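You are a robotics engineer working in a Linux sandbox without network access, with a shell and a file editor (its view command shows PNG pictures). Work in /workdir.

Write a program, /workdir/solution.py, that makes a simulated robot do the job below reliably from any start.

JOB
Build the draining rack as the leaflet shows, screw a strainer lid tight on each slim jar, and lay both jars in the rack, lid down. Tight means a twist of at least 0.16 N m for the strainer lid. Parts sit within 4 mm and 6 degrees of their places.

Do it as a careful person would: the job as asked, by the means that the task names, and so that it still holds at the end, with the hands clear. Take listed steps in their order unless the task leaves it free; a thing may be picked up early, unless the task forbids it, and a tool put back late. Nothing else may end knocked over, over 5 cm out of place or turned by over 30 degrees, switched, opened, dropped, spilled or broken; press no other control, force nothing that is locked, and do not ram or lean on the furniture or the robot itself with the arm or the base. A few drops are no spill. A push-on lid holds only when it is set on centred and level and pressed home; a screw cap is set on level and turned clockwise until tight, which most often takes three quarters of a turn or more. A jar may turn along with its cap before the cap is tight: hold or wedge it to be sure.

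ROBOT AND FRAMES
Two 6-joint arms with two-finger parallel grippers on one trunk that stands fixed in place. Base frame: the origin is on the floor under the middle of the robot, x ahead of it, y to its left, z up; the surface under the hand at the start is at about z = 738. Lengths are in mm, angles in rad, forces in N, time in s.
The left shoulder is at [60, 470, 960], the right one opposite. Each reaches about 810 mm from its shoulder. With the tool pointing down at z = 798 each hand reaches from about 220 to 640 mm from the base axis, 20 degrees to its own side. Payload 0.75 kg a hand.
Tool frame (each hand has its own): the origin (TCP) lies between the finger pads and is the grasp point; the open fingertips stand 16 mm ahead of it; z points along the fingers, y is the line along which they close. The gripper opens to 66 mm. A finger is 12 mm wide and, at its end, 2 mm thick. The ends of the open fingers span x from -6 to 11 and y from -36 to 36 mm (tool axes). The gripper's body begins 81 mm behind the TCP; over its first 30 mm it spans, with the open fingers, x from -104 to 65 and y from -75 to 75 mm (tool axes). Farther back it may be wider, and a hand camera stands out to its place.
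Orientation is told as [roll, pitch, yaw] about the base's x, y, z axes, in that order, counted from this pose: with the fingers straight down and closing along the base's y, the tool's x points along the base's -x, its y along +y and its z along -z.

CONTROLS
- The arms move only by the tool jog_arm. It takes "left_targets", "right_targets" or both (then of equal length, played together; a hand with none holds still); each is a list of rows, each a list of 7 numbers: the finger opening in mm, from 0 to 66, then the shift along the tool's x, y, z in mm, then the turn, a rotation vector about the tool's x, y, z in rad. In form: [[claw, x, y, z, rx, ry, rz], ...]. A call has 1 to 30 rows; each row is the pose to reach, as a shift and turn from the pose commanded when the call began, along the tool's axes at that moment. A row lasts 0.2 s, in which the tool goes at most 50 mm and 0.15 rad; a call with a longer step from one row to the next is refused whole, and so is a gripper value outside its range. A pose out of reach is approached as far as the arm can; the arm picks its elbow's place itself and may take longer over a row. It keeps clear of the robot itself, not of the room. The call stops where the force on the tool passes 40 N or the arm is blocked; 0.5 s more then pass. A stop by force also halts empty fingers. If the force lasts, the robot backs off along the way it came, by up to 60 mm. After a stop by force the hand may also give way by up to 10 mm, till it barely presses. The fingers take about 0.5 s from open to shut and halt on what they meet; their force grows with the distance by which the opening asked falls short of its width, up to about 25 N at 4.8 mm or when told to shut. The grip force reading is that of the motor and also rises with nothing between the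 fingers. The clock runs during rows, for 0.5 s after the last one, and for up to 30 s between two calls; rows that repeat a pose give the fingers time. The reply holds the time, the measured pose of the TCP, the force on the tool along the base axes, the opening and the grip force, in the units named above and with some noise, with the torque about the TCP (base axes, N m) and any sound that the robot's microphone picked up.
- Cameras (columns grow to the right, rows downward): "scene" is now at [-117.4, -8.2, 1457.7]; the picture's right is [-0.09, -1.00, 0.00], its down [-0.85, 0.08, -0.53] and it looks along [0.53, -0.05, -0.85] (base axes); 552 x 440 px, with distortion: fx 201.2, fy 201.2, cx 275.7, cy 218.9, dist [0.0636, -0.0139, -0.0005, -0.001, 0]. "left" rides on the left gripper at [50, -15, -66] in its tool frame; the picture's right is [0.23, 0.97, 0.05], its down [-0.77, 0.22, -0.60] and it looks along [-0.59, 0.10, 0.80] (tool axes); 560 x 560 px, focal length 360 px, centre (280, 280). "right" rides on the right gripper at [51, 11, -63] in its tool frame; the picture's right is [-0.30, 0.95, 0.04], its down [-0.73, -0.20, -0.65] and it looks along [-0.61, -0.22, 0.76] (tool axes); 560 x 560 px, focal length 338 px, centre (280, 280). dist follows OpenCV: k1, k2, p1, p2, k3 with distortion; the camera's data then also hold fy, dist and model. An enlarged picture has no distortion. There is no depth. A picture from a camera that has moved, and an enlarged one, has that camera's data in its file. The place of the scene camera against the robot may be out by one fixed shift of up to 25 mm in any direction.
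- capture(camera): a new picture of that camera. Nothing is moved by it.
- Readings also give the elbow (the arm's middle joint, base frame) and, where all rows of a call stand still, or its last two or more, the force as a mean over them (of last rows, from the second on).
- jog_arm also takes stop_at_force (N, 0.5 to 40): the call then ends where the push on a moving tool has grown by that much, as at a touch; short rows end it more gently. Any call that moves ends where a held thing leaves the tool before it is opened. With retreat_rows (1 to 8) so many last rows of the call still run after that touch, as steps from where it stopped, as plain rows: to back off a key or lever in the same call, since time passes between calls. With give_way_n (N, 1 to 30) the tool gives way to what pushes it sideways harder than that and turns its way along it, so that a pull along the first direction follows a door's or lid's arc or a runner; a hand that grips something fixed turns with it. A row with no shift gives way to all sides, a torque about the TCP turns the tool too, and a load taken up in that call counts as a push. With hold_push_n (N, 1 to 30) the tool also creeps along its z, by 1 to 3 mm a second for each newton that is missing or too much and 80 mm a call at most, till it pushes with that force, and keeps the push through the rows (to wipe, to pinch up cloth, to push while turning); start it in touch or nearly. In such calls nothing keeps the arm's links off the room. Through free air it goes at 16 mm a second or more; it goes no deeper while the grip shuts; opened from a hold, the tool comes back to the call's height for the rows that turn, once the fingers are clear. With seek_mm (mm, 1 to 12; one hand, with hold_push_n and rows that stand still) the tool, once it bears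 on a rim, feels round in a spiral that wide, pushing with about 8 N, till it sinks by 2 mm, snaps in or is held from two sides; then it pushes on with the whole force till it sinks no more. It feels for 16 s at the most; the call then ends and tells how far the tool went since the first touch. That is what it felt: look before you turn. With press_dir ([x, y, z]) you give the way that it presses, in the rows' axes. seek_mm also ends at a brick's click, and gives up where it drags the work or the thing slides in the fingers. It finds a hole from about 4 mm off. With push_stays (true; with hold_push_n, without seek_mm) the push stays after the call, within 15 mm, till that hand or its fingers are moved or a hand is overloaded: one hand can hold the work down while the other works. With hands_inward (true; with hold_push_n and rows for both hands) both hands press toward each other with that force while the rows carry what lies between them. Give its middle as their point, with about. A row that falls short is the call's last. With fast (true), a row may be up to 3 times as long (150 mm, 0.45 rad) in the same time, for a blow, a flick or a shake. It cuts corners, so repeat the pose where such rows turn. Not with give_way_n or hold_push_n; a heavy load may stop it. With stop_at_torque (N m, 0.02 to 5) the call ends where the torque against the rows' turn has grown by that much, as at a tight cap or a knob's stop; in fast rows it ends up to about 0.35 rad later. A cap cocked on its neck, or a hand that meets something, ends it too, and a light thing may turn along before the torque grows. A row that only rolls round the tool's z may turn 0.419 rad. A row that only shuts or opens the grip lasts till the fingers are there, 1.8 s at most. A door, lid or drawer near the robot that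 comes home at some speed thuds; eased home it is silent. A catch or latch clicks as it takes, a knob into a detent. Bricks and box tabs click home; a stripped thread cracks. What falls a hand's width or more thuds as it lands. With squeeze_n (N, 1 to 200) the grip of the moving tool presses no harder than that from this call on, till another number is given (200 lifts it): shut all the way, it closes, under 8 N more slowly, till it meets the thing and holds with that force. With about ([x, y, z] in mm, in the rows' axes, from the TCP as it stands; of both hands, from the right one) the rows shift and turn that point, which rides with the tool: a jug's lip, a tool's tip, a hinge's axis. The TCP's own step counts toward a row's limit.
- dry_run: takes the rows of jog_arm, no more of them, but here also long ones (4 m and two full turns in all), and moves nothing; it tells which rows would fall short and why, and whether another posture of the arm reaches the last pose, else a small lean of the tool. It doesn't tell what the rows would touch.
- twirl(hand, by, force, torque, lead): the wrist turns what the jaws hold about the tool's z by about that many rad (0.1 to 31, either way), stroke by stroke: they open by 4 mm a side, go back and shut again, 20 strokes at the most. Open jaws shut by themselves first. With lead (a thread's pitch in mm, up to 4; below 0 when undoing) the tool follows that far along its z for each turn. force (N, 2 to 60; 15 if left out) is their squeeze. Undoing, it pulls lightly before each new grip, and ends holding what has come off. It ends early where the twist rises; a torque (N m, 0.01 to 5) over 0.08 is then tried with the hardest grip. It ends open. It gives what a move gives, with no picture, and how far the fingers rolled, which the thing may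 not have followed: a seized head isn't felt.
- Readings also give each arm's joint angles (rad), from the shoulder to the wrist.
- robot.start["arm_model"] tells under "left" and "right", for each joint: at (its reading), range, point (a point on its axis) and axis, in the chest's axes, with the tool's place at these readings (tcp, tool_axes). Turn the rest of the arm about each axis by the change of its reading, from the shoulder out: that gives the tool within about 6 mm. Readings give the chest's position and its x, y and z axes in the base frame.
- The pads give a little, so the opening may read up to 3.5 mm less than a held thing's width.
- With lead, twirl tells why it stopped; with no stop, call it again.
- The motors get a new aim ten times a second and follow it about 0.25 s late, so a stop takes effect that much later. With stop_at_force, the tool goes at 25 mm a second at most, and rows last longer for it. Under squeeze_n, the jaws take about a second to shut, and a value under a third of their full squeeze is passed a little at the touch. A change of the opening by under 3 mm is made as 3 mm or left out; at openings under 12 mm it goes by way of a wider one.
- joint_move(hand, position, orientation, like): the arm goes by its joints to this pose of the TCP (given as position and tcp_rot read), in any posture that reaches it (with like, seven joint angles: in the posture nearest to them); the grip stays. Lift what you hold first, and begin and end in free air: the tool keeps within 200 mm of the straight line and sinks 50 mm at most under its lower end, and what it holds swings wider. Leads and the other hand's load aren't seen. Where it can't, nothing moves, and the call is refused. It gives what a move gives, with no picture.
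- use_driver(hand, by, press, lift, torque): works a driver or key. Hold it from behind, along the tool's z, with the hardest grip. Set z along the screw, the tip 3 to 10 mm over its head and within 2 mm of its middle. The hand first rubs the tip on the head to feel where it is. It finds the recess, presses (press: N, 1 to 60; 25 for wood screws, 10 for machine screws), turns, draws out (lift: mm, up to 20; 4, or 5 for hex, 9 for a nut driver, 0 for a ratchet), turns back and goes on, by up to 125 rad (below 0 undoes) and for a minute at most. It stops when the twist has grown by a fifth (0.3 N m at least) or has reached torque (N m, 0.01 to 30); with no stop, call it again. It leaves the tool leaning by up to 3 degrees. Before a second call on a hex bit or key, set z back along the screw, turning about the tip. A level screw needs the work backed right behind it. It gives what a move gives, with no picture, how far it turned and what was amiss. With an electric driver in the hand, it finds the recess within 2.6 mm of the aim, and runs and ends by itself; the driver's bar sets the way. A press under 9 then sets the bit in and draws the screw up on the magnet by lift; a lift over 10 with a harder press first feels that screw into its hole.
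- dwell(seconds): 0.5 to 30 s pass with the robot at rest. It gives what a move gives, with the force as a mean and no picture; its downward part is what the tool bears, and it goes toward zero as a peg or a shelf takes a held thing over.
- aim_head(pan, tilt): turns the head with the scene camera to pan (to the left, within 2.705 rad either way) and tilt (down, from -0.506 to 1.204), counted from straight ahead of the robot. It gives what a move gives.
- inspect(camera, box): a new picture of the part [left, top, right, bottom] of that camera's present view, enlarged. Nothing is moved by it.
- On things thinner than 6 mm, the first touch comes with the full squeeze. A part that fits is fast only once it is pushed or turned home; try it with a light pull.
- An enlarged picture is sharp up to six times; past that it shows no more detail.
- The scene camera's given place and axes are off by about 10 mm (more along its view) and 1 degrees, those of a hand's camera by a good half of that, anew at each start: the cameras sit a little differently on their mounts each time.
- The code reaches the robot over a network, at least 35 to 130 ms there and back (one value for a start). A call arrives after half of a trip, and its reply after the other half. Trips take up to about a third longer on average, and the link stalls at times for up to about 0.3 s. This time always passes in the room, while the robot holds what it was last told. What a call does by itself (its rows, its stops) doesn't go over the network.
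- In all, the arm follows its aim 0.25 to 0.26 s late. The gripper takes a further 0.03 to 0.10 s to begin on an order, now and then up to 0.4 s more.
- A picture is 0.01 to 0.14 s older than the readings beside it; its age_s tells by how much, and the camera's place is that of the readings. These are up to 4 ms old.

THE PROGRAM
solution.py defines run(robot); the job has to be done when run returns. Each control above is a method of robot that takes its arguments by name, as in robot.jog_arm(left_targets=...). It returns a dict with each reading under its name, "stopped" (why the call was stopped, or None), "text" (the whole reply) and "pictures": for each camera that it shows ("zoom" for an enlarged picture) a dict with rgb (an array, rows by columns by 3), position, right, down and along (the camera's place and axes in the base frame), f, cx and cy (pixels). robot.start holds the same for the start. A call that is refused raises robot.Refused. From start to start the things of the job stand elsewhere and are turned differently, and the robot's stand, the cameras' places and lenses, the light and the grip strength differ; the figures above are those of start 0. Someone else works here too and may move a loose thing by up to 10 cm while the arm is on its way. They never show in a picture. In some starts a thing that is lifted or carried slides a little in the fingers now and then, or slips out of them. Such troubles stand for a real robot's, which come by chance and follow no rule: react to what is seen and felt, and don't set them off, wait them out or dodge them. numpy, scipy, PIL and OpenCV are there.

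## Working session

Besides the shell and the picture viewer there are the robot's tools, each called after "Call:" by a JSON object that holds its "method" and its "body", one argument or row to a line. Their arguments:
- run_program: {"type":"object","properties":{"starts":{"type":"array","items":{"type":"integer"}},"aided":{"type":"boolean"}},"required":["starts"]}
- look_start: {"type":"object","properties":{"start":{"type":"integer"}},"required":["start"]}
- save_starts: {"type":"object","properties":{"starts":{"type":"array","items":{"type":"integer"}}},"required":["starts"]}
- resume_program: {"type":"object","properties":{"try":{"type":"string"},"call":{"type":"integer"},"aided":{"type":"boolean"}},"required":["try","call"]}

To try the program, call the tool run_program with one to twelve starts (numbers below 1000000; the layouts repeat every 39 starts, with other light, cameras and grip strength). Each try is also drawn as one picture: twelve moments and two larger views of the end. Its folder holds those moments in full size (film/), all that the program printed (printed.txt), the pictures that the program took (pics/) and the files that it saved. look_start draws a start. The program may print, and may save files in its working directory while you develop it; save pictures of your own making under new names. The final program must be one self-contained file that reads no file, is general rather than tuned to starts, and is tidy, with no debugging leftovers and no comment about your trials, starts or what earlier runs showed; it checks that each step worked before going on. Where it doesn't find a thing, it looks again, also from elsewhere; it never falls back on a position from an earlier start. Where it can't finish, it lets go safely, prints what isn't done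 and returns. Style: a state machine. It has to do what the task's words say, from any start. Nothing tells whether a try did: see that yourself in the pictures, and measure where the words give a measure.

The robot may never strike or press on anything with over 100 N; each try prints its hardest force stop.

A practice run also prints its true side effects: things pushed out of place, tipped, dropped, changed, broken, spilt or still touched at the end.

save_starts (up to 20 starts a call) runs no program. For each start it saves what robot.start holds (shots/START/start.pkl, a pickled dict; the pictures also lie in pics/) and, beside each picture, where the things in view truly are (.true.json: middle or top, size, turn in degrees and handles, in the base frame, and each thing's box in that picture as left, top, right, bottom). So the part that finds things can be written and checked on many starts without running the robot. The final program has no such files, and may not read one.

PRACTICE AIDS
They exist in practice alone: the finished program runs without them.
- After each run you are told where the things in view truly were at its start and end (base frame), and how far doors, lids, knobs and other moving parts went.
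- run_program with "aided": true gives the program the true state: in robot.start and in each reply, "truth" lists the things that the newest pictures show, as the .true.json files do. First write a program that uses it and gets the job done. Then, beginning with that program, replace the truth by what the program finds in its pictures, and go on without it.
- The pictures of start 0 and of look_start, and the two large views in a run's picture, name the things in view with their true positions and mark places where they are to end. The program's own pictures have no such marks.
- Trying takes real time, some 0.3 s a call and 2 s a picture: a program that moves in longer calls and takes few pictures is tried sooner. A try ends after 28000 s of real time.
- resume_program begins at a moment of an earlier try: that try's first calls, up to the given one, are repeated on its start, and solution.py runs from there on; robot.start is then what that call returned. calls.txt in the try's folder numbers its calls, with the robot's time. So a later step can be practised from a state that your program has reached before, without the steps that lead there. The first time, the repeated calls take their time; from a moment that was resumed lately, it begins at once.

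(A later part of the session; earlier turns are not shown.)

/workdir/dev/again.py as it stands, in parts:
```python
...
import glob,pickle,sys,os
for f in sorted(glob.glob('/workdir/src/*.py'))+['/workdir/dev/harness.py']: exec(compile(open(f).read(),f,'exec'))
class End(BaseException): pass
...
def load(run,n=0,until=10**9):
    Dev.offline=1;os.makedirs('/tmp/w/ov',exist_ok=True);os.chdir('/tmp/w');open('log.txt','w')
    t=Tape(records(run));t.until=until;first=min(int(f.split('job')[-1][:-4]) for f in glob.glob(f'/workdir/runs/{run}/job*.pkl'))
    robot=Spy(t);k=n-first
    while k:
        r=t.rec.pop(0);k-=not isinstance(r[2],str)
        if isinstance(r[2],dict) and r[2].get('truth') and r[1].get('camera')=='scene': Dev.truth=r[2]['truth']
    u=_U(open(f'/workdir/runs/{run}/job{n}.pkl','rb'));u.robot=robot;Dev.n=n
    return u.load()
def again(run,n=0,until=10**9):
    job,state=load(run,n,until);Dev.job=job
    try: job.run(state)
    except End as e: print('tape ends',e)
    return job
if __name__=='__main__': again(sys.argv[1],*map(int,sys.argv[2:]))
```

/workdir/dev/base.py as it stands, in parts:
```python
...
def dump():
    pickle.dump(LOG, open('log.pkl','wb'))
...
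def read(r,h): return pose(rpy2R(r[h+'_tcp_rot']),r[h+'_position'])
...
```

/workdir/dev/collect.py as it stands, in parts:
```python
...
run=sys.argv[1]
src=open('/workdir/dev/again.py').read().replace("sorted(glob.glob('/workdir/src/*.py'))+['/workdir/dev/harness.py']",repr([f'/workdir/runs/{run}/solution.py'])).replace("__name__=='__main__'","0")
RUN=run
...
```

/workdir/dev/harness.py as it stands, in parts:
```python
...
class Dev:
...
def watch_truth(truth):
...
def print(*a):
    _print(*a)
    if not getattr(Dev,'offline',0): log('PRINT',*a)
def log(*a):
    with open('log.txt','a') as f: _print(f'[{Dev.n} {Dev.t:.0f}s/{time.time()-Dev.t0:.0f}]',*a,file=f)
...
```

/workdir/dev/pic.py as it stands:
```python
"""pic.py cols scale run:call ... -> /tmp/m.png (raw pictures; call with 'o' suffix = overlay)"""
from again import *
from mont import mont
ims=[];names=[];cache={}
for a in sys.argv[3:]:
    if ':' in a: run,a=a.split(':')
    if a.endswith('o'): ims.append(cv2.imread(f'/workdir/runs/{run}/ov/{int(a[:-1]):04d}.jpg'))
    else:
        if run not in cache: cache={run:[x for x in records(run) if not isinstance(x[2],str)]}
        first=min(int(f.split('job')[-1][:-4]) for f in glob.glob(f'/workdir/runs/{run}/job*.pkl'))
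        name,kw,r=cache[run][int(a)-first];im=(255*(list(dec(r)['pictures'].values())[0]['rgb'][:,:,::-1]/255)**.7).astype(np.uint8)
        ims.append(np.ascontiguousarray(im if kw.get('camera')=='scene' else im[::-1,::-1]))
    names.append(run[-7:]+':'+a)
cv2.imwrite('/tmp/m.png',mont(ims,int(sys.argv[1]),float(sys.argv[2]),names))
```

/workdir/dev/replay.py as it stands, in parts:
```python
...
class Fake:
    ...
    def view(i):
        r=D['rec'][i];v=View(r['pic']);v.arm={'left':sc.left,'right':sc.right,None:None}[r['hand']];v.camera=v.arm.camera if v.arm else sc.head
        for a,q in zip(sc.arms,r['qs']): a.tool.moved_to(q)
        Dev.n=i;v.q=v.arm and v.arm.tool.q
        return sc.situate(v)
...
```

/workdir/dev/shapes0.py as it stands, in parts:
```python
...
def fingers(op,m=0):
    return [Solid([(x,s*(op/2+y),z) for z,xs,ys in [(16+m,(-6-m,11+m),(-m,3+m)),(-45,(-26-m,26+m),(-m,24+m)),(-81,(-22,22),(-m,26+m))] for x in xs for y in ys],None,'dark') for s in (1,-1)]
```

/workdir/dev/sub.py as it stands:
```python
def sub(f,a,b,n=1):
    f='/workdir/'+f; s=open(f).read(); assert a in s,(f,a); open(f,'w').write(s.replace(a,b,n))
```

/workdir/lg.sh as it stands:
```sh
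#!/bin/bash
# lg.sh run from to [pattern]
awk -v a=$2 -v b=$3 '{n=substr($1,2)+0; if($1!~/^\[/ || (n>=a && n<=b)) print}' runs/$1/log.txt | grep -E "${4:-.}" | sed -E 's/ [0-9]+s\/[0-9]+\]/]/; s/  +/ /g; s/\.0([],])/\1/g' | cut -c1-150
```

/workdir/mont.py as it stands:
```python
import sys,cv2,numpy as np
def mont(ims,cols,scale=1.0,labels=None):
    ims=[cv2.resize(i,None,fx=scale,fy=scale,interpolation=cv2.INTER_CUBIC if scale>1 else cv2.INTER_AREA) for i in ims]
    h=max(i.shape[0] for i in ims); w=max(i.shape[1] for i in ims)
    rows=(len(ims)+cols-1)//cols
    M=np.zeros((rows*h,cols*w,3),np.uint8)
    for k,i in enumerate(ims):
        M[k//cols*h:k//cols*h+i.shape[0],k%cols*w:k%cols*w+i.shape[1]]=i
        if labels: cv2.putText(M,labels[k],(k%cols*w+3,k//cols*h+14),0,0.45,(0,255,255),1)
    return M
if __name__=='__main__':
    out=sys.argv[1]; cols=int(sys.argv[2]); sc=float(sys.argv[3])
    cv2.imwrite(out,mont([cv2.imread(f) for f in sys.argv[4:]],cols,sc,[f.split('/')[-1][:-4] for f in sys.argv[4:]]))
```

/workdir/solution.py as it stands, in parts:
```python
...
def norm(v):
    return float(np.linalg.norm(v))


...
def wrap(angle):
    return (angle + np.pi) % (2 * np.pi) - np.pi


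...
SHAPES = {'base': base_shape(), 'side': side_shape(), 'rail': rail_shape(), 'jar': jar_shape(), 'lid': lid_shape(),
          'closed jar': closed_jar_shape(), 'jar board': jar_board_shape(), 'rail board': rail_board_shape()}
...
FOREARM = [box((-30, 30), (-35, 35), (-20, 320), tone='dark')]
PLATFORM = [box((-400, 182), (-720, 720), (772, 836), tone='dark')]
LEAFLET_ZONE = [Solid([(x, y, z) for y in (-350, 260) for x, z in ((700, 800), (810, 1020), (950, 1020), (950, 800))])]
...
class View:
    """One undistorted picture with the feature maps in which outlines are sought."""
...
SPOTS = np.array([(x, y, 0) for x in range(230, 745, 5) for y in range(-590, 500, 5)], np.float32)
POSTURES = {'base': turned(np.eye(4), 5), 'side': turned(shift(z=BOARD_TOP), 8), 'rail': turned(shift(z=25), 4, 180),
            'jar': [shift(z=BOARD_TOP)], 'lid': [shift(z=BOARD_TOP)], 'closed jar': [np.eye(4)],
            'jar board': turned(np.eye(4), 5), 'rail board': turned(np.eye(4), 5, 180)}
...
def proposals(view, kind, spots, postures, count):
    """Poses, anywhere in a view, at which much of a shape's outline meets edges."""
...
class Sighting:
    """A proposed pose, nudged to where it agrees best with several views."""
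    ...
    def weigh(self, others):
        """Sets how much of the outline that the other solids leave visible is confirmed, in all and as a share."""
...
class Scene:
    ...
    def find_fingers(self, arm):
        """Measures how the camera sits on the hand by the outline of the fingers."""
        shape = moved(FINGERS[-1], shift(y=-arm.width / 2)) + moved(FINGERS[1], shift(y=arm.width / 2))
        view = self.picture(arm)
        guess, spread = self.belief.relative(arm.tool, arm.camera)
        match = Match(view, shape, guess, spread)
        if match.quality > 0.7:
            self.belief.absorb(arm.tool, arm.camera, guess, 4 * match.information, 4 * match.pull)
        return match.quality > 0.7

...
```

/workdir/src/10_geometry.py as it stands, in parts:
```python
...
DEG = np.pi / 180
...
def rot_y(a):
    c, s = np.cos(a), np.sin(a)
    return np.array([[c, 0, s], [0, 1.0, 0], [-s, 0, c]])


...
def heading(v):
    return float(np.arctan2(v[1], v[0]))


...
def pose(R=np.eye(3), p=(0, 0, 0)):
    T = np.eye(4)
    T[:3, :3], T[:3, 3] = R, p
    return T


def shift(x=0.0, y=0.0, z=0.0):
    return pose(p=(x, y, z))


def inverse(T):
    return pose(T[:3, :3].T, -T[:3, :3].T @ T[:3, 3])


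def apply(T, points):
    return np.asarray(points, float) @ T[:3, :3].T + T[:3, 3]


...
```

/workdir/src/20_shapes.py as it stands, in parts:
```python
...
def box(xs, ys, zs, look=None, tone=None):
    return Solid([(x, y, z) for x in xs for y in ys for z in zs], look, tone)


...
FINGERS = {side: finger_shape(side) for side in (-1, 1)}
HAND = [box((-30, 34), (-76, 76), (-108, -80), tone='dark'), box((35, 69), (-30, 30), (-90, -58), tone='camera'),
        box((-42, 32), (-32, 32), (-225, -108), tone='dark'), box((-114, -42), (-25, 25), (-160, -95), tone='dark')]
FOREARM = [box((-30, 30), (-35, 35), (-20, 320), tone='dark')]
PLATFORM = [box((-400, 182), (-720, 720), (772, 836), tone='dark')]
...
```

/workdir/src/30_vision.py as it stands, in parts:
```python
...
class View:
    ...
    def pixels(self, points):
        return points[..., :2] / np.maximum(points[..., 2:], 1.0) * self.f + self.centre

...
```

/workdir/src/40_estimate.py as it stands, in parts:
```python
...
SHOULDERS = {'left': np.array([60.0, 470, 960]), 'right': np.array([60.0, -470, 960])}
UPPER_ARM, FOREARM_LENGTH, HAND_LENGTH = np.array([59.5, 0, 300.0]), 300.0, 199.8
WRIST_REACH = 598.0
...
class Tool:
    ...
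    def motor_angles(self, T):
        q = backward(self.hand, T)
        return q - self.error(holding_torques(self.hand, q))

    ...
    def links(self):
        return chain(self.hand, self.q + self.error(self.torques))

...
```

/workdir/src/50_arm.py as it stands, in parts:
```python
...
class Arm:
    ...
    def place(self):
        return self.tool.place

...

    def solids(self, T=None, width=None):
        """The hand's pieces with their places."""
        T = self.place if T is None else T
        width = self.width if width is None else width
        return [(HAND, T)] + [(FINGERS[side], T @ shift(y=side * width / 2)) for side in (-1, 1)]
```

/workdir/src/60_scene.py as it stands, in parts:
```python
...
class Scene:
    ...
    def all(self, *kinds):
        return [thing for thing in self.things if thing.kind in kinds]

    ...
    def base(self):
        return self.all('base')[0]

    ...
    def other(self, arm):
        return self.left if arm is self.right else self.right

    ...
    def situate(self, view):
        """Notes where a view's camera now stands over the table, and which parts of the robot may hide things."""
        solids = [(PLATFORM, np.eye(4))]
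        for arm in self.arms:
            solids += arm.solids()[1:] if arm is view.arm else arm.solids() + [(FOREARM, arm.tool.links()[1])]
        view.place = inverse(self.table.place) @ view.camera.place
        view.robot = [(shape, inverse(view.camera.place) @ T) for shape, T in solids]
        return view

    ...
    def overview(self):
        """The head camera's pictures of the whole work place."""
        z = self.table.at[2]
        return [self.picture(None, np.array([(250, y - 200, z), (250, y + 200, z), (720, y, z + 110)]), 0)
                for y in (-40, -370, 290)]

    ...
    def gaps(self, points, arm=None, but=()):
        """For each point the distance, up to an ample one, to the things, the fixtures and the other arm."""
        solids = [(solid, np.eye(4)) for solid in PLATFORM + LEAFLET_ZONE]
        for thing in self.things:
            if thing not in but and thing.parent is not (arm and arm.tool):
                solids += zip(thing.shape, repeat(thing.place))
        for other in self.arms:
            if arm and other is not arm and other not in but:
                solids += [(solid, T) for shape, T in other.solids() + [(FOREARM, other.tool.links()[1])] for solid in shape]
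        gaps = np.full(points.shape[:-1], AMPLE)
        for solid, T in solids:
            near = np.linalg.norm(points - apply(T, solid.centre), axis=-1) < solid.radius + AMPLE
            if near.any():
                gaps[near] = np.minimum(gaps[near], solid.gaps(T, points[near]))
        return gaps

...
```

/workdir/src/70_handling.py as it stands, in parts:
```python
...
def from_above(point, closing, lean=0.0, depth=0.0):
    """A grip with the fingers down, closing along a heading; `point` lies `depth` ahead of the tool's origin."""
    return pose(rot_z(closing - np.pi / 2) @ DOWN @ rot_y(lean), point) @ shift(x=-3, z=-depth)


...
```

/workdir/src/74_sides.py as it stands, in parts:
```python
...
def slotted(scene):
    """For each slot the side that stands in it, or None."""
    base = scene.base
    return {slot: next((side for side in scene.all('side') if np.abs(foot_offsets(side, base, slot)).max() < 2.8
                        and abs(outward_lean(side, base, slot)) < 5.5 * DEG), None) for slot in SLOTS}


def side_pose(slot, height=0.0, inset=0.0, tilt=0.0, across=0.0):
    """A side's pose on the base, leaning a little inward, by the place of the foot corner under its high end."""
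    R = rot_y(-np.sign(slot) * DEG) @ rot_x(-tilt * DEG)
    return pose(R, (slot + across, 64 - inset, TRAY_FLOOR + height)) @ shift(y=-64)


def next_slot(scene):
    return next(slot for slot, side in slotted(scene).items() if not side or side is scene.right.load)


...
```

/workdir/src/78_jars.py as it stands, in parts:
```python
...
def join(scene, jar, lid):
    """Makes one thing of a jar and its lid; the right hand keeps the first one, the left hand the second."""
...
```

```bash
cd /workdir && cat > /tmp/t2.py <<'E'
import pickle,glob,numpy as np,collections
G=collections.defaultdict(list)
for f in sorted(glob.glob('/workdir/data/019*.pkl')):
    lim={'0':276,'3':196,'5':335,'7':280}.get(f[-5],999)
    for d in pickle.load(open(f,'rb')):
        if d['at']>43 and d['at']<lim and d['q']>0 and (not d['wide'] or d['caller']=='take_stock'):
            G[d['kind'],'stock' if d['caller']=='take_stock' else 'head' if d['cam']=='scene' else 'own' if d['own'] else 'hand','held' if d['held'] else 'rack' if d['rack'] else ''].append(d)
for k,v in sorted(G.items()):
    looks=sorted({l for d in v for l in d['by']})
    P=lambda x:'/'.join('%.2f'%a for a in np.percentile(x,[3,20,50])).replace('0.','.')
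    print(*k,len(v),'q',P([d['q'] for d in v]),*['| %s n%d %s'%(l,np.median([d['by'].get(l,(0,))[0] for d in v]),P([d['by'][l][1] for d in v if l in d['by']])) for l in looks])
E
./py /tmp/t2.py
```

```text
base hand  400 q .52/.67/.76 | dark n176 .47/.63/.78 | green n0 .26/.75/.82 | sheen n153 .29/.56/.72
base head  285 q .72/.81/.88 | dark n167 .62/.79/.88 | green n22 .56/.88/.93 | sheen n70 .55/.74/.92
base stock  62 q .62/.72/.79 | dark n106 .59/.72/.82 | green n21 .38/.91/.94 | sheen n36 .24/.39/.48
jar hand  3 q .51/.57/.68 | core n93 .23/.35/.57 | glass n298 .59/.63/.71
jar head  3 q .75/.76/.76 | core n34 .30/.37/.49 | glass n112 .78/.80/.84
jar head held 2 q .51/.56/.66 | core n5 .10/.18/.34 | glass n62 .55/.60/.68
jar own held 2 q .48/.50/.53 | core n79 .13/.13/.15 | glass n300 .56/.59/.63
jar stock  90 q .79/.82/.85 | core n21 .76/.80/.85 | glass n64 .77/.82/.85
jar board head  2 q .19/.32/.55 | wood n113 .19/.32/.55
jar board stock  60 q .75/.91/.95 | wood n84 .75/.91/.95
lid stock  78 q .86/.91/.92 | green n44 .82/.87/.89 | mesh n22 .95/.99/.99
rail hand  30 q .67/.74/.80 | dark n171 .93/.94/.95 | steel n209 .45/.57/.66
rail hand held 40 q .71/.74/.76 | dark n128 .77/.82/.87 | steel n63 .40/.46/.52
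rail hand rack 20 q .50/.67/.72 | dark n143 .67/.78/.84 | steel n119 .29/.56/.60
rail head  31 q .62/.66/.72 | dark n92 .72/.82/.87 | steel n112 .39/.51/.57
rail head held 50 q .46/.51/.58 | dark n56 .74/.84/.90 | steel n70 .10/.20/.36
rail head rack 16 q .44/.45/.48 | dark n68 .75/.84/.89 | steel n89 .12/.14/.19
rail own held 50 q .42/.54/.68 | dark n63 .72/.90/.95 | steel n127 .18/.32/.56
rail stock  138 q .63/.66/.70 | dark n61 .64/.82/.86 | steel n73 .40/.47/.57
rail stock rack 19 q .42/.43/.48 | dark n39 .82/.84/.87 | steel n55 .08/.12/.23
rail board head  1 q .55/.55/.55 | wood n86 .55/.55/.55
rail board stock  61 q .70/.84/.90 | wood n157 .70/.84/.90
side hand  45 q .56/.72/.81 | orange n221 .56/.72/.81
side hand held 74 q .72/.83/.87 | orange n155 .72/.83/.87
side hand rack 143 q .59/.70/.78 | orange n131 .59/.70/.78
side head  48 q .60/.80/.88 | orange n84 .60/.80/.88
side head held 57 q .41/.72/.83 | orange n31 .41/.72/.83
side head rack 134 q .45/.70/.78 | orange n75 .45/.70/.78
side own held 88 q .46/.65/.78 | orange n165 .46/.65/.78
side stock  35 q .51/.66/.87 | orange n57 .51/.66/.87
side stock rack 65 q .48/.69/.78 | orange n53 .48/.69/.78
```

```bash
cd /workdir && ./lg.sh 019_start3 30 125 'side|jar board'; ./py dev/pic.py 3 0.8 019_start3:113o 114o 223o
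```

```text
[37] match scene jar board n=172 q=0.74 s=0.9 [-0.02 -0.46 -0.54 0.37 0.17 -0.06]
[43] match right side n=77 q=0.77 s=2.2 [-1.15 -0.11 -4.13 0.48 -0.19 0.27]
[43] match right side n=89 q=0.95 s=0.8 [-0.31 -0.68 -1.52 -0.09 0.03 -0.19]
[43] match right side n=93 q=0.75 s=2.4 [ 0.84 2.38 0.8 0.18 0.11 -0.48]
[43] match right side n=62 q=0.56 s=3.9 [-2.31 -1.26 -0.38 -0.05 0.42 0.95]
[43] match right side n=121 q=0.74 s=1.5 [-0.24 1.77 -0.91 0.21 0.3 0.1 ]
[43] match right side n=91 q=0.75 s=1.6 [ 0.57 -0.41 -0.19 -0.07 -0.43 -0.29]
[46] match scene side n=45 q=0.84 s=0.6 [-0.41 0.49 0. 0.05 0.09 0.1 ]
[46] match scene side n=74 q=0.88 s=1.2 [-0.46 0.21 0.18 0.09 0.46 -0.01]
[46] match scene jar board n=132 q=0.91 s=1.7 [-2.08 1.6 0.26 -0.1 -0.05 -0.04]
[83] match scene side n=0 q=0.00 s=0.0 [0. 0. 0. 0. 0. 0.]
[83] match scene side n=0 q=0.00 s=0.0 [0. 0. 0. 0. 0. 0.]
[83] match scene jar board n=40 q=1.00 s=1.2 [-1.89 0.86 -0.09 0.01 0. -0.02]
[112] match scene side n=34 q=0.92 s=1.0 [ 0.31 0.42 -0.47 0.04 -0.21 -0.38]
[112] match scene side n=70 q=0.31 s=0.3 [ 0. 0.21 -0.16 0.03 -0.06 -0.07]
[113] match scene side n=104 q=0.32 s=0.4 [-0.07 0.07 -0.04 0.03 0.01 -0.06]
[113] match scene side n=102 q=0.33 s=0.5 [-0.07 -0.32 -0.6 0.32 -0.23 -0.4 ]
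[113] LOST side [ 505.73 -443.02 748.18]
[113] match scene jar board n=67 q=0.17 s=0.8 [ 0.77 -1.01 -0.03 -0.01 -0.02 -0.17]
[114] match scene jar board n=97 q=0.16 s=1.0 [ 0.57 -1.02 -0.09 -0.02 -0.02 0. ]
[114] match scene jar board n=86 q=0.14 s=0.2 [-0.54 -1.26 -0.06 -0. 0. 0.11]
[114] LOST jar board [ 494.85 -342.74 742.18]
[119] match scene side n=88 q=0.89 s=0.5 [-0.51 -0.6 -0.92 0.04 0.11 -0.14]
[119] match scene jar board n=130 q=0.94 s=0.7 [ 0.07 -0.68 -0.59 0.32 0.11 -0.02]
[119] STATE take_side
[121] match scene side n=71 q=0.84 s=0.7 [-0.04 0.69 -0.32 0.02 0.03 0.08]
[122] match right side n=524 q=0.88 s=1.6 [-0.35 1.76 -0.01 0.22 0.38 0.08]
[124] match scene side n=71 q=0.81 s=0.3 [ 0.06 0.03 0.02 -0.02 0. -0.02]
[125] match right side n=548 q=0.84 s=1.2 [-0.31 0.23 0.04 0.03 0.15 0.08]
```

View /tmp/m.png

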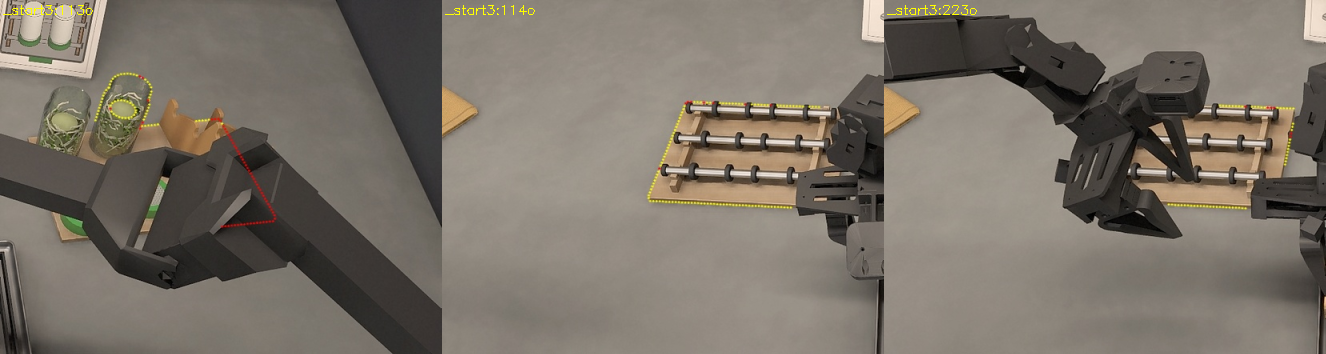

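```bash
cd /workdir && cat > /tmp/ed.py <<'E'
from sub import sub
sub('src/20_shapes.py',"FOREARM = [box((-30, 30), (-35, 35), (-20, 320), tone='dark')]","""FOREARM = [box((-30, 30), (-35, 35), (-20, 320), tone='dark'), box((-25, 25), (-55, 55), (-20, 70), tone='dark')]
UPPER_ARM = [box((-25, 25), (-30, 30), (0, 240), tone='dark'), box((-25, 85), (-55, 55), (240, 330), tone='dark')]""")
s=open('/workdir/src/40_estimate.py').read().replace('UPPER_ARM','ELBOW');open('/workdir/src/40_estimate.py','w').write(s)
sub('src/50_arm.py','''    def solids(self, T=None, width=None):
        """The hand's pieces with their places."""
        T = self.place if T is None else T
        width = self.width if width is None else width
        return [(HAND, T)] + [(FINGERS[side], T @ shift(y=side * width / 2)) for side in (-1, 1)]
''','''    def fingers(self):
        return [(FINGERS[side], self.place @ shift(y=side * self.width / 2)) for side in (-1, 1)]

    def limbs(self):
        """The shapes of the whole arm with their places."""
        tool, fore = self.tool.links()[:2]
        return self.fingers() + [(HAND, tool), (FOREARM, fore), (UPPER_ARM, fore @ pose(rot_y(-self.tool.q[2])) @ shift(*-ELBOW))]
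''')
sub('src/60_scene.py',"solids += arm.solids()[1:] if arm is view.arm else arm.solids() + [(FOREARM, arm.tool.links()[1])]","solids += arm.fingers() if arm is view.arm else arm.limbs()")
sub('src/60_scene.py',"other.solids() + [(FOREARM, other.tool.links()[1])]","other.limbs()")
E
./py /tmp/ed.py; cat > /tmp/t1.py <<'E'
from again import *
from mont import mont
ims=[]
for run,n,k in(('019_start3',109,1),('019_start3',109,2),('019_start3',219,3),('019_start3',219,1),('019_start0',275,1),('019_start0',275,3)):
    job,state=load(run,n);sc=job.scene
    v=sc.overview()[k-1];im=np.ascontiguousarray((255*(v.rgb[:,:,::-1]/255)**.6).astype(np.uint8))
    for sh,T in v.robot[1:]:
        for so in sh:
            p=v.pixels(apply(T,so.corners)).astype(np.int32);cv2.polylines(im,[cv2.convexHull(p)],True,(0,255,255),1)
    ims.append(im)
cv2.imwrite('/tmp/m.png',mont(ims,3,.8,['']*6))
E
./py /tmp/t1.py
```

```text
Traceback (most recent call last):
  File "/tmp/t1.py", line 6, in <module>
    v=sc.overview()[k-1];im=np.ascontiguousarray((255*(v.rgb[:,:,::-1]/255)**.6).astype(np.uint8))
      ~~~~~~~~~~~^^
  File "/workdir/src/60_scene.py", line 121, in overview
    return [self.picture(None, np.array([(250, y - 200, z), (250, y + 200, z), (720, y, z + 110)]), 0)
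            ~~~~~~~~~~~~^^^^^^^^^^^^^^^^^^^^^^^^^^^^^^^^^^^^^^^^^^^^^^^^^^^^^^^^^^^^^^^^^^^^^^^^^^^^^^
  File "/workdir/src/60_scene.py", line 72, in picture
    reply = self.robot.inspect(camera=name, box=np.round(np.r_[middle - half, middle + half]).astype(int).tolist())
  File "/workdir/dev/harness.py", line 15, in g
    if r.get('truth'): watch_truth(r['truth'])
                       ~~~~~~~~~~~^^^^^^^^^^^^
  File "/workdir/dev/harness.py", line 29, in watch_truth
    sc=Dev.job.scene;k=NAMES[t['name']];tag='MOVED'
       ^^^^^^^
AttributeError: type object 'Dev' has no attribute 'job'
```

View /tmp/m.png

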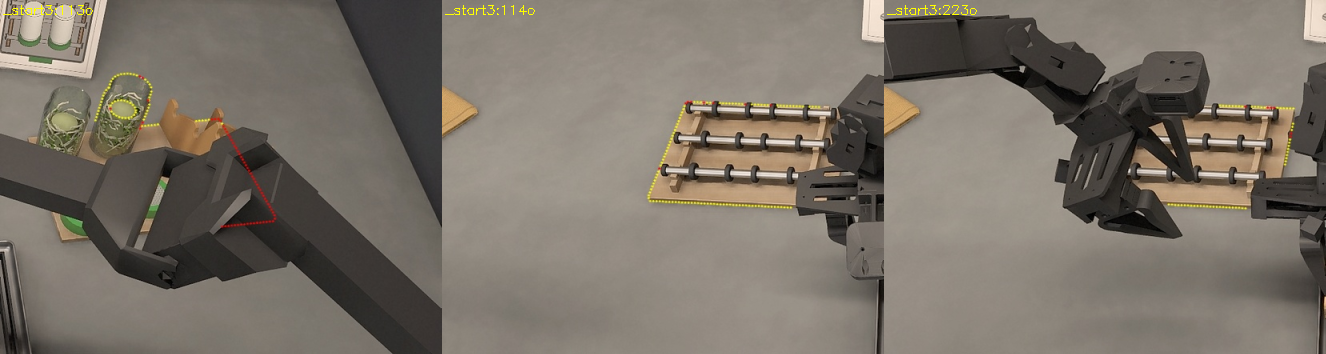

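```bash
cd /workdir && ./py - <<'E'
from sub import sub
sub('dev/again.py',"    return u.load()\n","    Dev.job,state=u.load();return Dev.job,state\n")
sub('dev/harness.py',"if r.get('truth'): watch_truth(r['truth'])","if r.get('truth') and kw.get('camera')=='scene': watch_truth(r['truth'])")
E
./py /tmp/t1.py && echo ok
```

```text
ok
```

View /tmp/m.png

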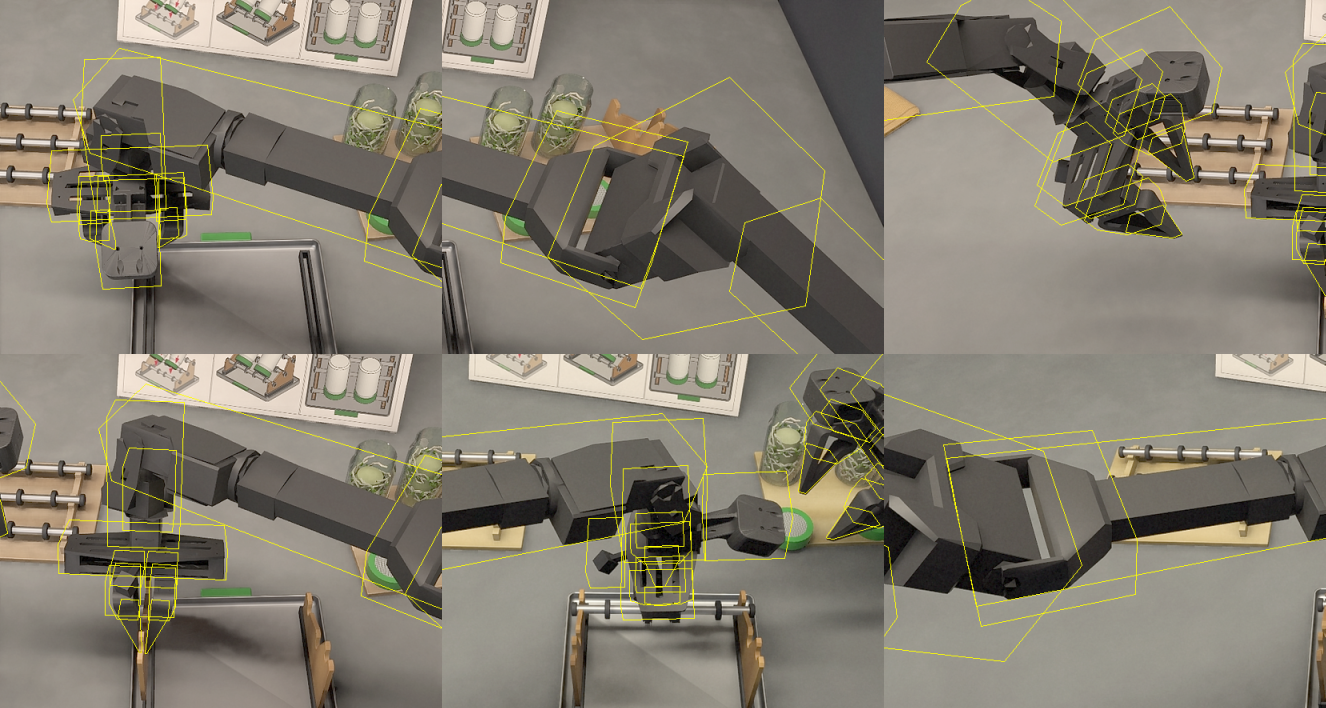

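```bash
cd /workdir && cat > /tmp/t1.py <<'E'
from again import *
job,state=load('019_start1',160);sc=job.scene;arm=sc.right
print(slotted(sc),next_slot(sc),[ (s.at,heading(s.place[:3,0])/DEG) for s in sc.all('side')],len(sc.missing))
print(arm.tool.errors/DEG)
for side in sc.all('side'):
  for roll in (0,np.pi):
    grip=from_above((0,25,46),roll,0,16)
    print([arm.tool.motor_angles(T @ grip @ shift(z=-70)) for T in (side.place, sc.base.place @ side_pose(90))])
E
./py /tmp/t1.py; ./lg.sh 019_start1 36 50 side
```

```text
{-90.0: <again.Thing object at 0x7f587ac40350>, 90.0: None} 90.0 [(array([ 299.9 , -143.92,  746.23]), 89.01405698973257), (array([502.75,  83.68, 748.2 ]), 80.58658568011306)] 0
[[-1.12  0.06 -0.43  2.22  3.16 -2.36]
 [ 0.    0.01 -0.06  0.03  0.02  0.  ]
 [ 0.   -0.05 -0.01  0.01 -0.15 -0.09]]
[array([ 1.  ,  0.26,  1.86, -0.04,  0.96,  1.04]), array([ 1.18,  0.77,  0.99, -0.03,  1.32,  1.21])]
[array([ 1.01,  0.25,  1.88, -0.04,  0.96, -2.09]), array([ 1.19,  0.76,  1.01, -0.03,  1.31, -1.92])]
[array([ 0.95,  1.21,  0.2 , -0.05,  1.7 ,  1.13]), array([ 1.18,  0.77,  0.99, -0.03,  1.32,  1.21])]
[array([ 0.96,  1.21,  0.2 , -0.05,  1.7 , -2.  ]), array([ 1.19,  0.76,  1.01, -0.03,  1.31, -1.92])]
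[43] match right side n=83 q=0.94 s=1.0 [ 0.7 0.99 -1.48 -0.1 0.35 -0.12]
[43] match right side n=86 q=0.43 s=2.0 [-2.69 -1.88 -0.18 -0.12 -0.31 -0.19]
[43] match right side n=64 q=0.75 s=1.4 [-0.47 -0.55 0.14 0.04 0.49 0.73]
[46] match scene side n=62 q=0.95 s=0.8 [-0.21 -0.03 0.11 -0.02 0.23 -0.26]
[50] match scene side n=84 q=0.55 s=1.3 [ 0.01 -0.81 0.34 -0.44 0.42 0.14]
```

```bash
cd /workdir && grep -n inspect runs/019_start1/calls.txt | sed -n 16,26p | cut -c1-90; ./py dev/pic.py 3 0.8 019_start1:39 41 43 && echo ok
```

```text
35:35 79.4 s inspect
37:37 84.3 s inspect
39:39 89.8 s inspect
41:41 95.5 s inspect
43:43 99.6 s inspect
44:44 104.0 s inspect
45:45 104.2 s inspect
46:46 104.3 s inspect
48:48 108.0 s inspect
49:49 108.1 s inspect
50:50 108.2 s inspect
ok
```

View /tmp/m.png

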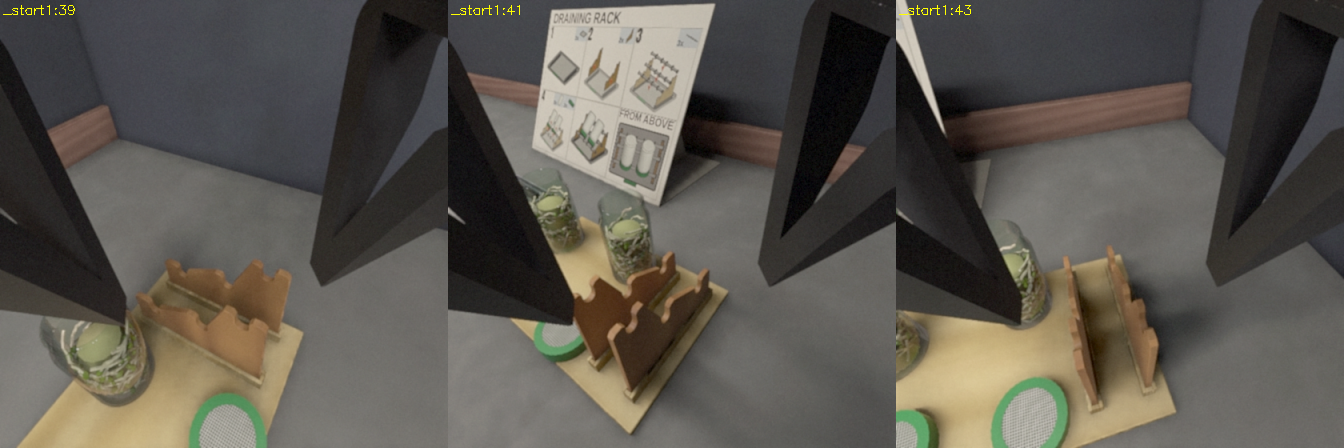

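```bash
cd /workdir && cat > dev/grab_sides.py <<'E'
"""saves the inputs of sightings('side') of a run's survey"""
import sys
RUN=sys.argv[1]
src=open('/workdir/dev/again.py').read().replace("sorted(glob.glob('/workdir/src/*.py'))+['/workdir/dev/harness.py']",repr([f'/workdir/runs/{RUN}/solution.py'])).replace("__name__=='__main__'","0")
exec(src)
Dev.quiet=True
_s=sightings
def sightings(views,kind,count,known,spots):
    if kind=='side':
        names={id(PLATFORM):'PLATFORM',id(HAND):'HAND',id(FOREARM):'FOREARM',id(FINGERS[1]):'FINGERS[1]',id(FINGERS[-1]):'FINGERS[-1]'}
        if 'UPPER_ARM' in globals(): names[id(UPPER_ARM)]='UPPER_ARM'
        pickle.dump(([dict(rgb=v.rgb,f=v.f,centre=v.centre,size=v.size,maps={},arm=bool(v.arm),place=v.place,robot=[(names[id(s)],T) for s,T in v.robot]) for v in views],known,Dev.truth),open(f'/workdir/data/sides_{RUN}.pkl','wb'))
        raise End('ok')
    return _s(views,kind,count,known,spots)
again(RUN)
E
export OMP_NUM_THREADS=1 OPENBLAS_NUM_THREADS=1; (for s in 0 1 2 3 4 5 6 7; do echo 019_start$s; done; echo 013_start8) | xargs -P2 -n1 ./py dev/grab_sides.py | tr '\n' ' '
cat > dev/t_sides.py <<'E'
from again import *
import again as A
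Dev.offline=1
def case(f):
    vs,known,truth=pickle.load(open(f,'rb'));views=[]
    for d in vs:
        v=View.__new__(View);v.__dict__=d;v.robot=[(eval(n),T) for n,T in v.robot];views.append(v)
    return views,known,[t for t in truth if t['name']=='rack side']
def err(T,truth):
    e=[np.r_[T[:2,3]-t['centre'][:2],wrap(heading(T[:3,0])-t['yaw']*DEG)/DEG] for t in truth];i=np.argmin([norm(x) for x in e]);return i,e[i].round(0)
if __name__=='__main__':
  for f in sorted(glob.glob('/workdir/data/sides_*%s.pkl'%(sys.argv[1:] or [''])[0])):
    views,known,truth=case(f);t0=time.time()
    r=sightings(views,'side',2,known,SPOTS)
    print(f[-14:],'%.0fs'%(time.time()-t0),*['| %d %s e%.0f s%.2f'%(*err(s.T,truth),s.evidence,s.share) for s in r])
    if sys.argv[1:]:
        for v in views:
            print('view')
            for T in proposals(v,'side',SPOTS,POSTURES['side'],7):
                s=Sighting(views,'side',T);s.weigh([(SHAPES[o],T) for o,T in known]);print('  ',*err(T,truth),*err(s.T,truth),'e%.0f s%.2f'%(s.evidence,s.share))
E
./py dev/t_sides.py; ./py dev/t_sides.py 019_start1
```

```text
tape ends ok tape ends ok tape ends ok tape ends ok tape ends ok tape ends ok tape ends ok tape ends ok tape ends ok 013_start8.pkl 2s
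019_start0.pkl 3s | 0 [-2. -4. -0.] e387 s0.76 | 1 [-2. -4.  0.] e276 s0.79
019_start1.pkl 3s | 1 [-10.  -4.   0.] e153 s0.60
019_start2.pkl 4s | 1 [-8. -6. -0.] e617 s0.85 | 0 [-8. -6. -0.] e457 s0.82
019_start3.pkl 3s | 0 [-1. -0.  1.] e465 s0.79 | 1 [-2. -1.  1.] e428 s0.77
019_start4.pkl 4s | 1 [4. 6. 1.] e291 s0.70 | 0 [5. 5. 0.] e246 s0.74
019_start5.pkl 3s | 1 [ 0. -1. -1.] e278 s0.79 | 0 [ 1. -3.  1.] e187 s0.65
019_start6.pkl 3s | 1 [-2. -2. -0.] e321 s0.76 | 0 [ 0. -4.  2.] e78 s0.54
019_start7.pkl 3s | 1 [4. 3. 0.] e277 s0.78 | 0 [5. 0. 1.] e68 s0.51
019_start1.pkl 3s | 1 [-10.  -4.   0.] e153 s0.60
view
   1 [-9. -3.  3.] 1 [-10.  -4.   0.] e153 s0.60
   0 [-7. -8.  3.] 0 [-9. -6.  2.] e-94 s0.38
   1 [-14.  17.  27.] 1 [-12.  20.  24.] e-282 s0.22
   1 [-14. -13.  11.] 1 [-10.  -2.   2.] e51 s0.49
   0 [-42.  -8. -37.] 0 [-46. -10. -42.] e-364 s0.12
   0 [-32.  -3.   3.] 0 [-31.  -6.  -1.] e-365 s0.18
   1 [-14. -13. -13.] 1 [-10.  -7.  -4.] e-100 s0.34
view
   0 [-12.  -8.   3.] 0 [-10.  -8.   4.] e-169 s0.34
   0 [-12.  12.  19.] 0 [-8.  6. 13.] e-232 s0.28
   0 [ -77.   -8. -117.] 1 [ -78.   27. -121.] e-531 s0.07
   0 [-7.  2.  3.] 0 [-8. -6.  1.] e-90 s0.38
   0 [ -62.   22. -117.] 0 [ -56.   14. -126.] e-539 s0.07
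   0 [ -72.    2. -117.] 0 [ -62.    2. -122.] e-560 s0.06
   0 [ -57.   37. -117.] 0 [ -52.   32. -115.] e-592 s0.06
view
   1 [ -4. -18.   3.] 1 [-10.  -6.   3.] e7 s0.45
   1 [ 26. -18.   3.] 1 [ 29. -14.   1.] e-448 s0.07
   1 [-14. -13.   3.] 1 [-10.  -4.   0.] e153 s0.60
   1 [-44. -18.  -5.] 1 [-34.  -8. -10.] e-327 s0.18
   0 [-87.  17. 155.] 0 [-92.  19. 153.] e-440 s0.12
   1 [  6. -23.   3.] 1 [  9. -21.  -1.] e-379 s0.17
   1 [-34. -13.   3.] 1 [-32.  -4.  -2.] e-278 s0.21
view
   1 [-9. -3.  3.] 1 [-10.  -4.   0.] e153 s0.60
   0 [-22. 202.   3.] 0 [-20. 202.   1.] e-29 s0.35
   1 [-24. -38. -37.] 1 [-23. -40. -35.] e-431 s0.24
   1 [ 1. -8.  3.] 1 [-10.  -4.   0.] e153 s0.60
   0 [-2. -8.  3.] 0 [-10.  -8.   4.] e-169 s0.34
   1 [ 1. 12. 27.] 1 [ 2. 14. 30.] e-369 s0.17
   1 [-9. 17. 27.] 1 [-12.  20.  23.] e-281 s0.22
```

```bash
cd /workdir && cat > /tmp/t3.py <<'E'
from t_sides import *
from mont import mont
ims=[];nm=[]
for f in sorted(glob.glob('/workdir/data/sides_*.pkl')):
    views,known,truth=case(f)
    v=views[-1]
    c=v.pixels(apply(inverse(v.place),np.r_[truth[0]['centre'][:2],40])).astype(int)
    sl=np.s_[max(c[1]-80,0):max(c[1]-80,0)+160,c[0]-100:c[0]+100]
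    L=np.log(cv2.GaussianBlur(v.rgb,(0,0),.8)+10)
    a=[v.rgb[sl][:,:,::-1].astype(np.uint8)]
    for w,g in(((1.2,-.4,-.8),150),((3,-3.8,.8),150)):
        F=L@np.array(w,np.float32);F=F-np.median(F)
        a.append(cv2.cvtColor(np.clip(60+g*F[sl],0,255).astype(np.uint8),cv2.COLOR_GRAY2BGR))
    ims.append(np.hstack(a));nm.append(f[-10:-4])
cv2.imwrite('/tmp/m.png',mont(ims,2,1.1,nm))
E
./py /tmp/t3.py
```

```text
Traceback (most recent call last):
  File "/tmp/t3.py", line 13, in <module>
    a.append(cv2.cvtColor(np.clip(60+g*F[sl],0,255).astype(np.uint8),cv2.COLOR_GRAY2BGR))
             ~~~~~~~~~~~~^^^^^^^^^^^^^^^^^^^^^^^^^^^^^^^^^^^^^^^^^^^^^^^^^^^^^^^^^^^^^^^
cv2.error: OpenCV(4.12.0) /io/opencv/modules/imgproc/src/color.cpp:199: error: (-215:Assertion failed) !_src.empty() in function 'cvtColor'
```

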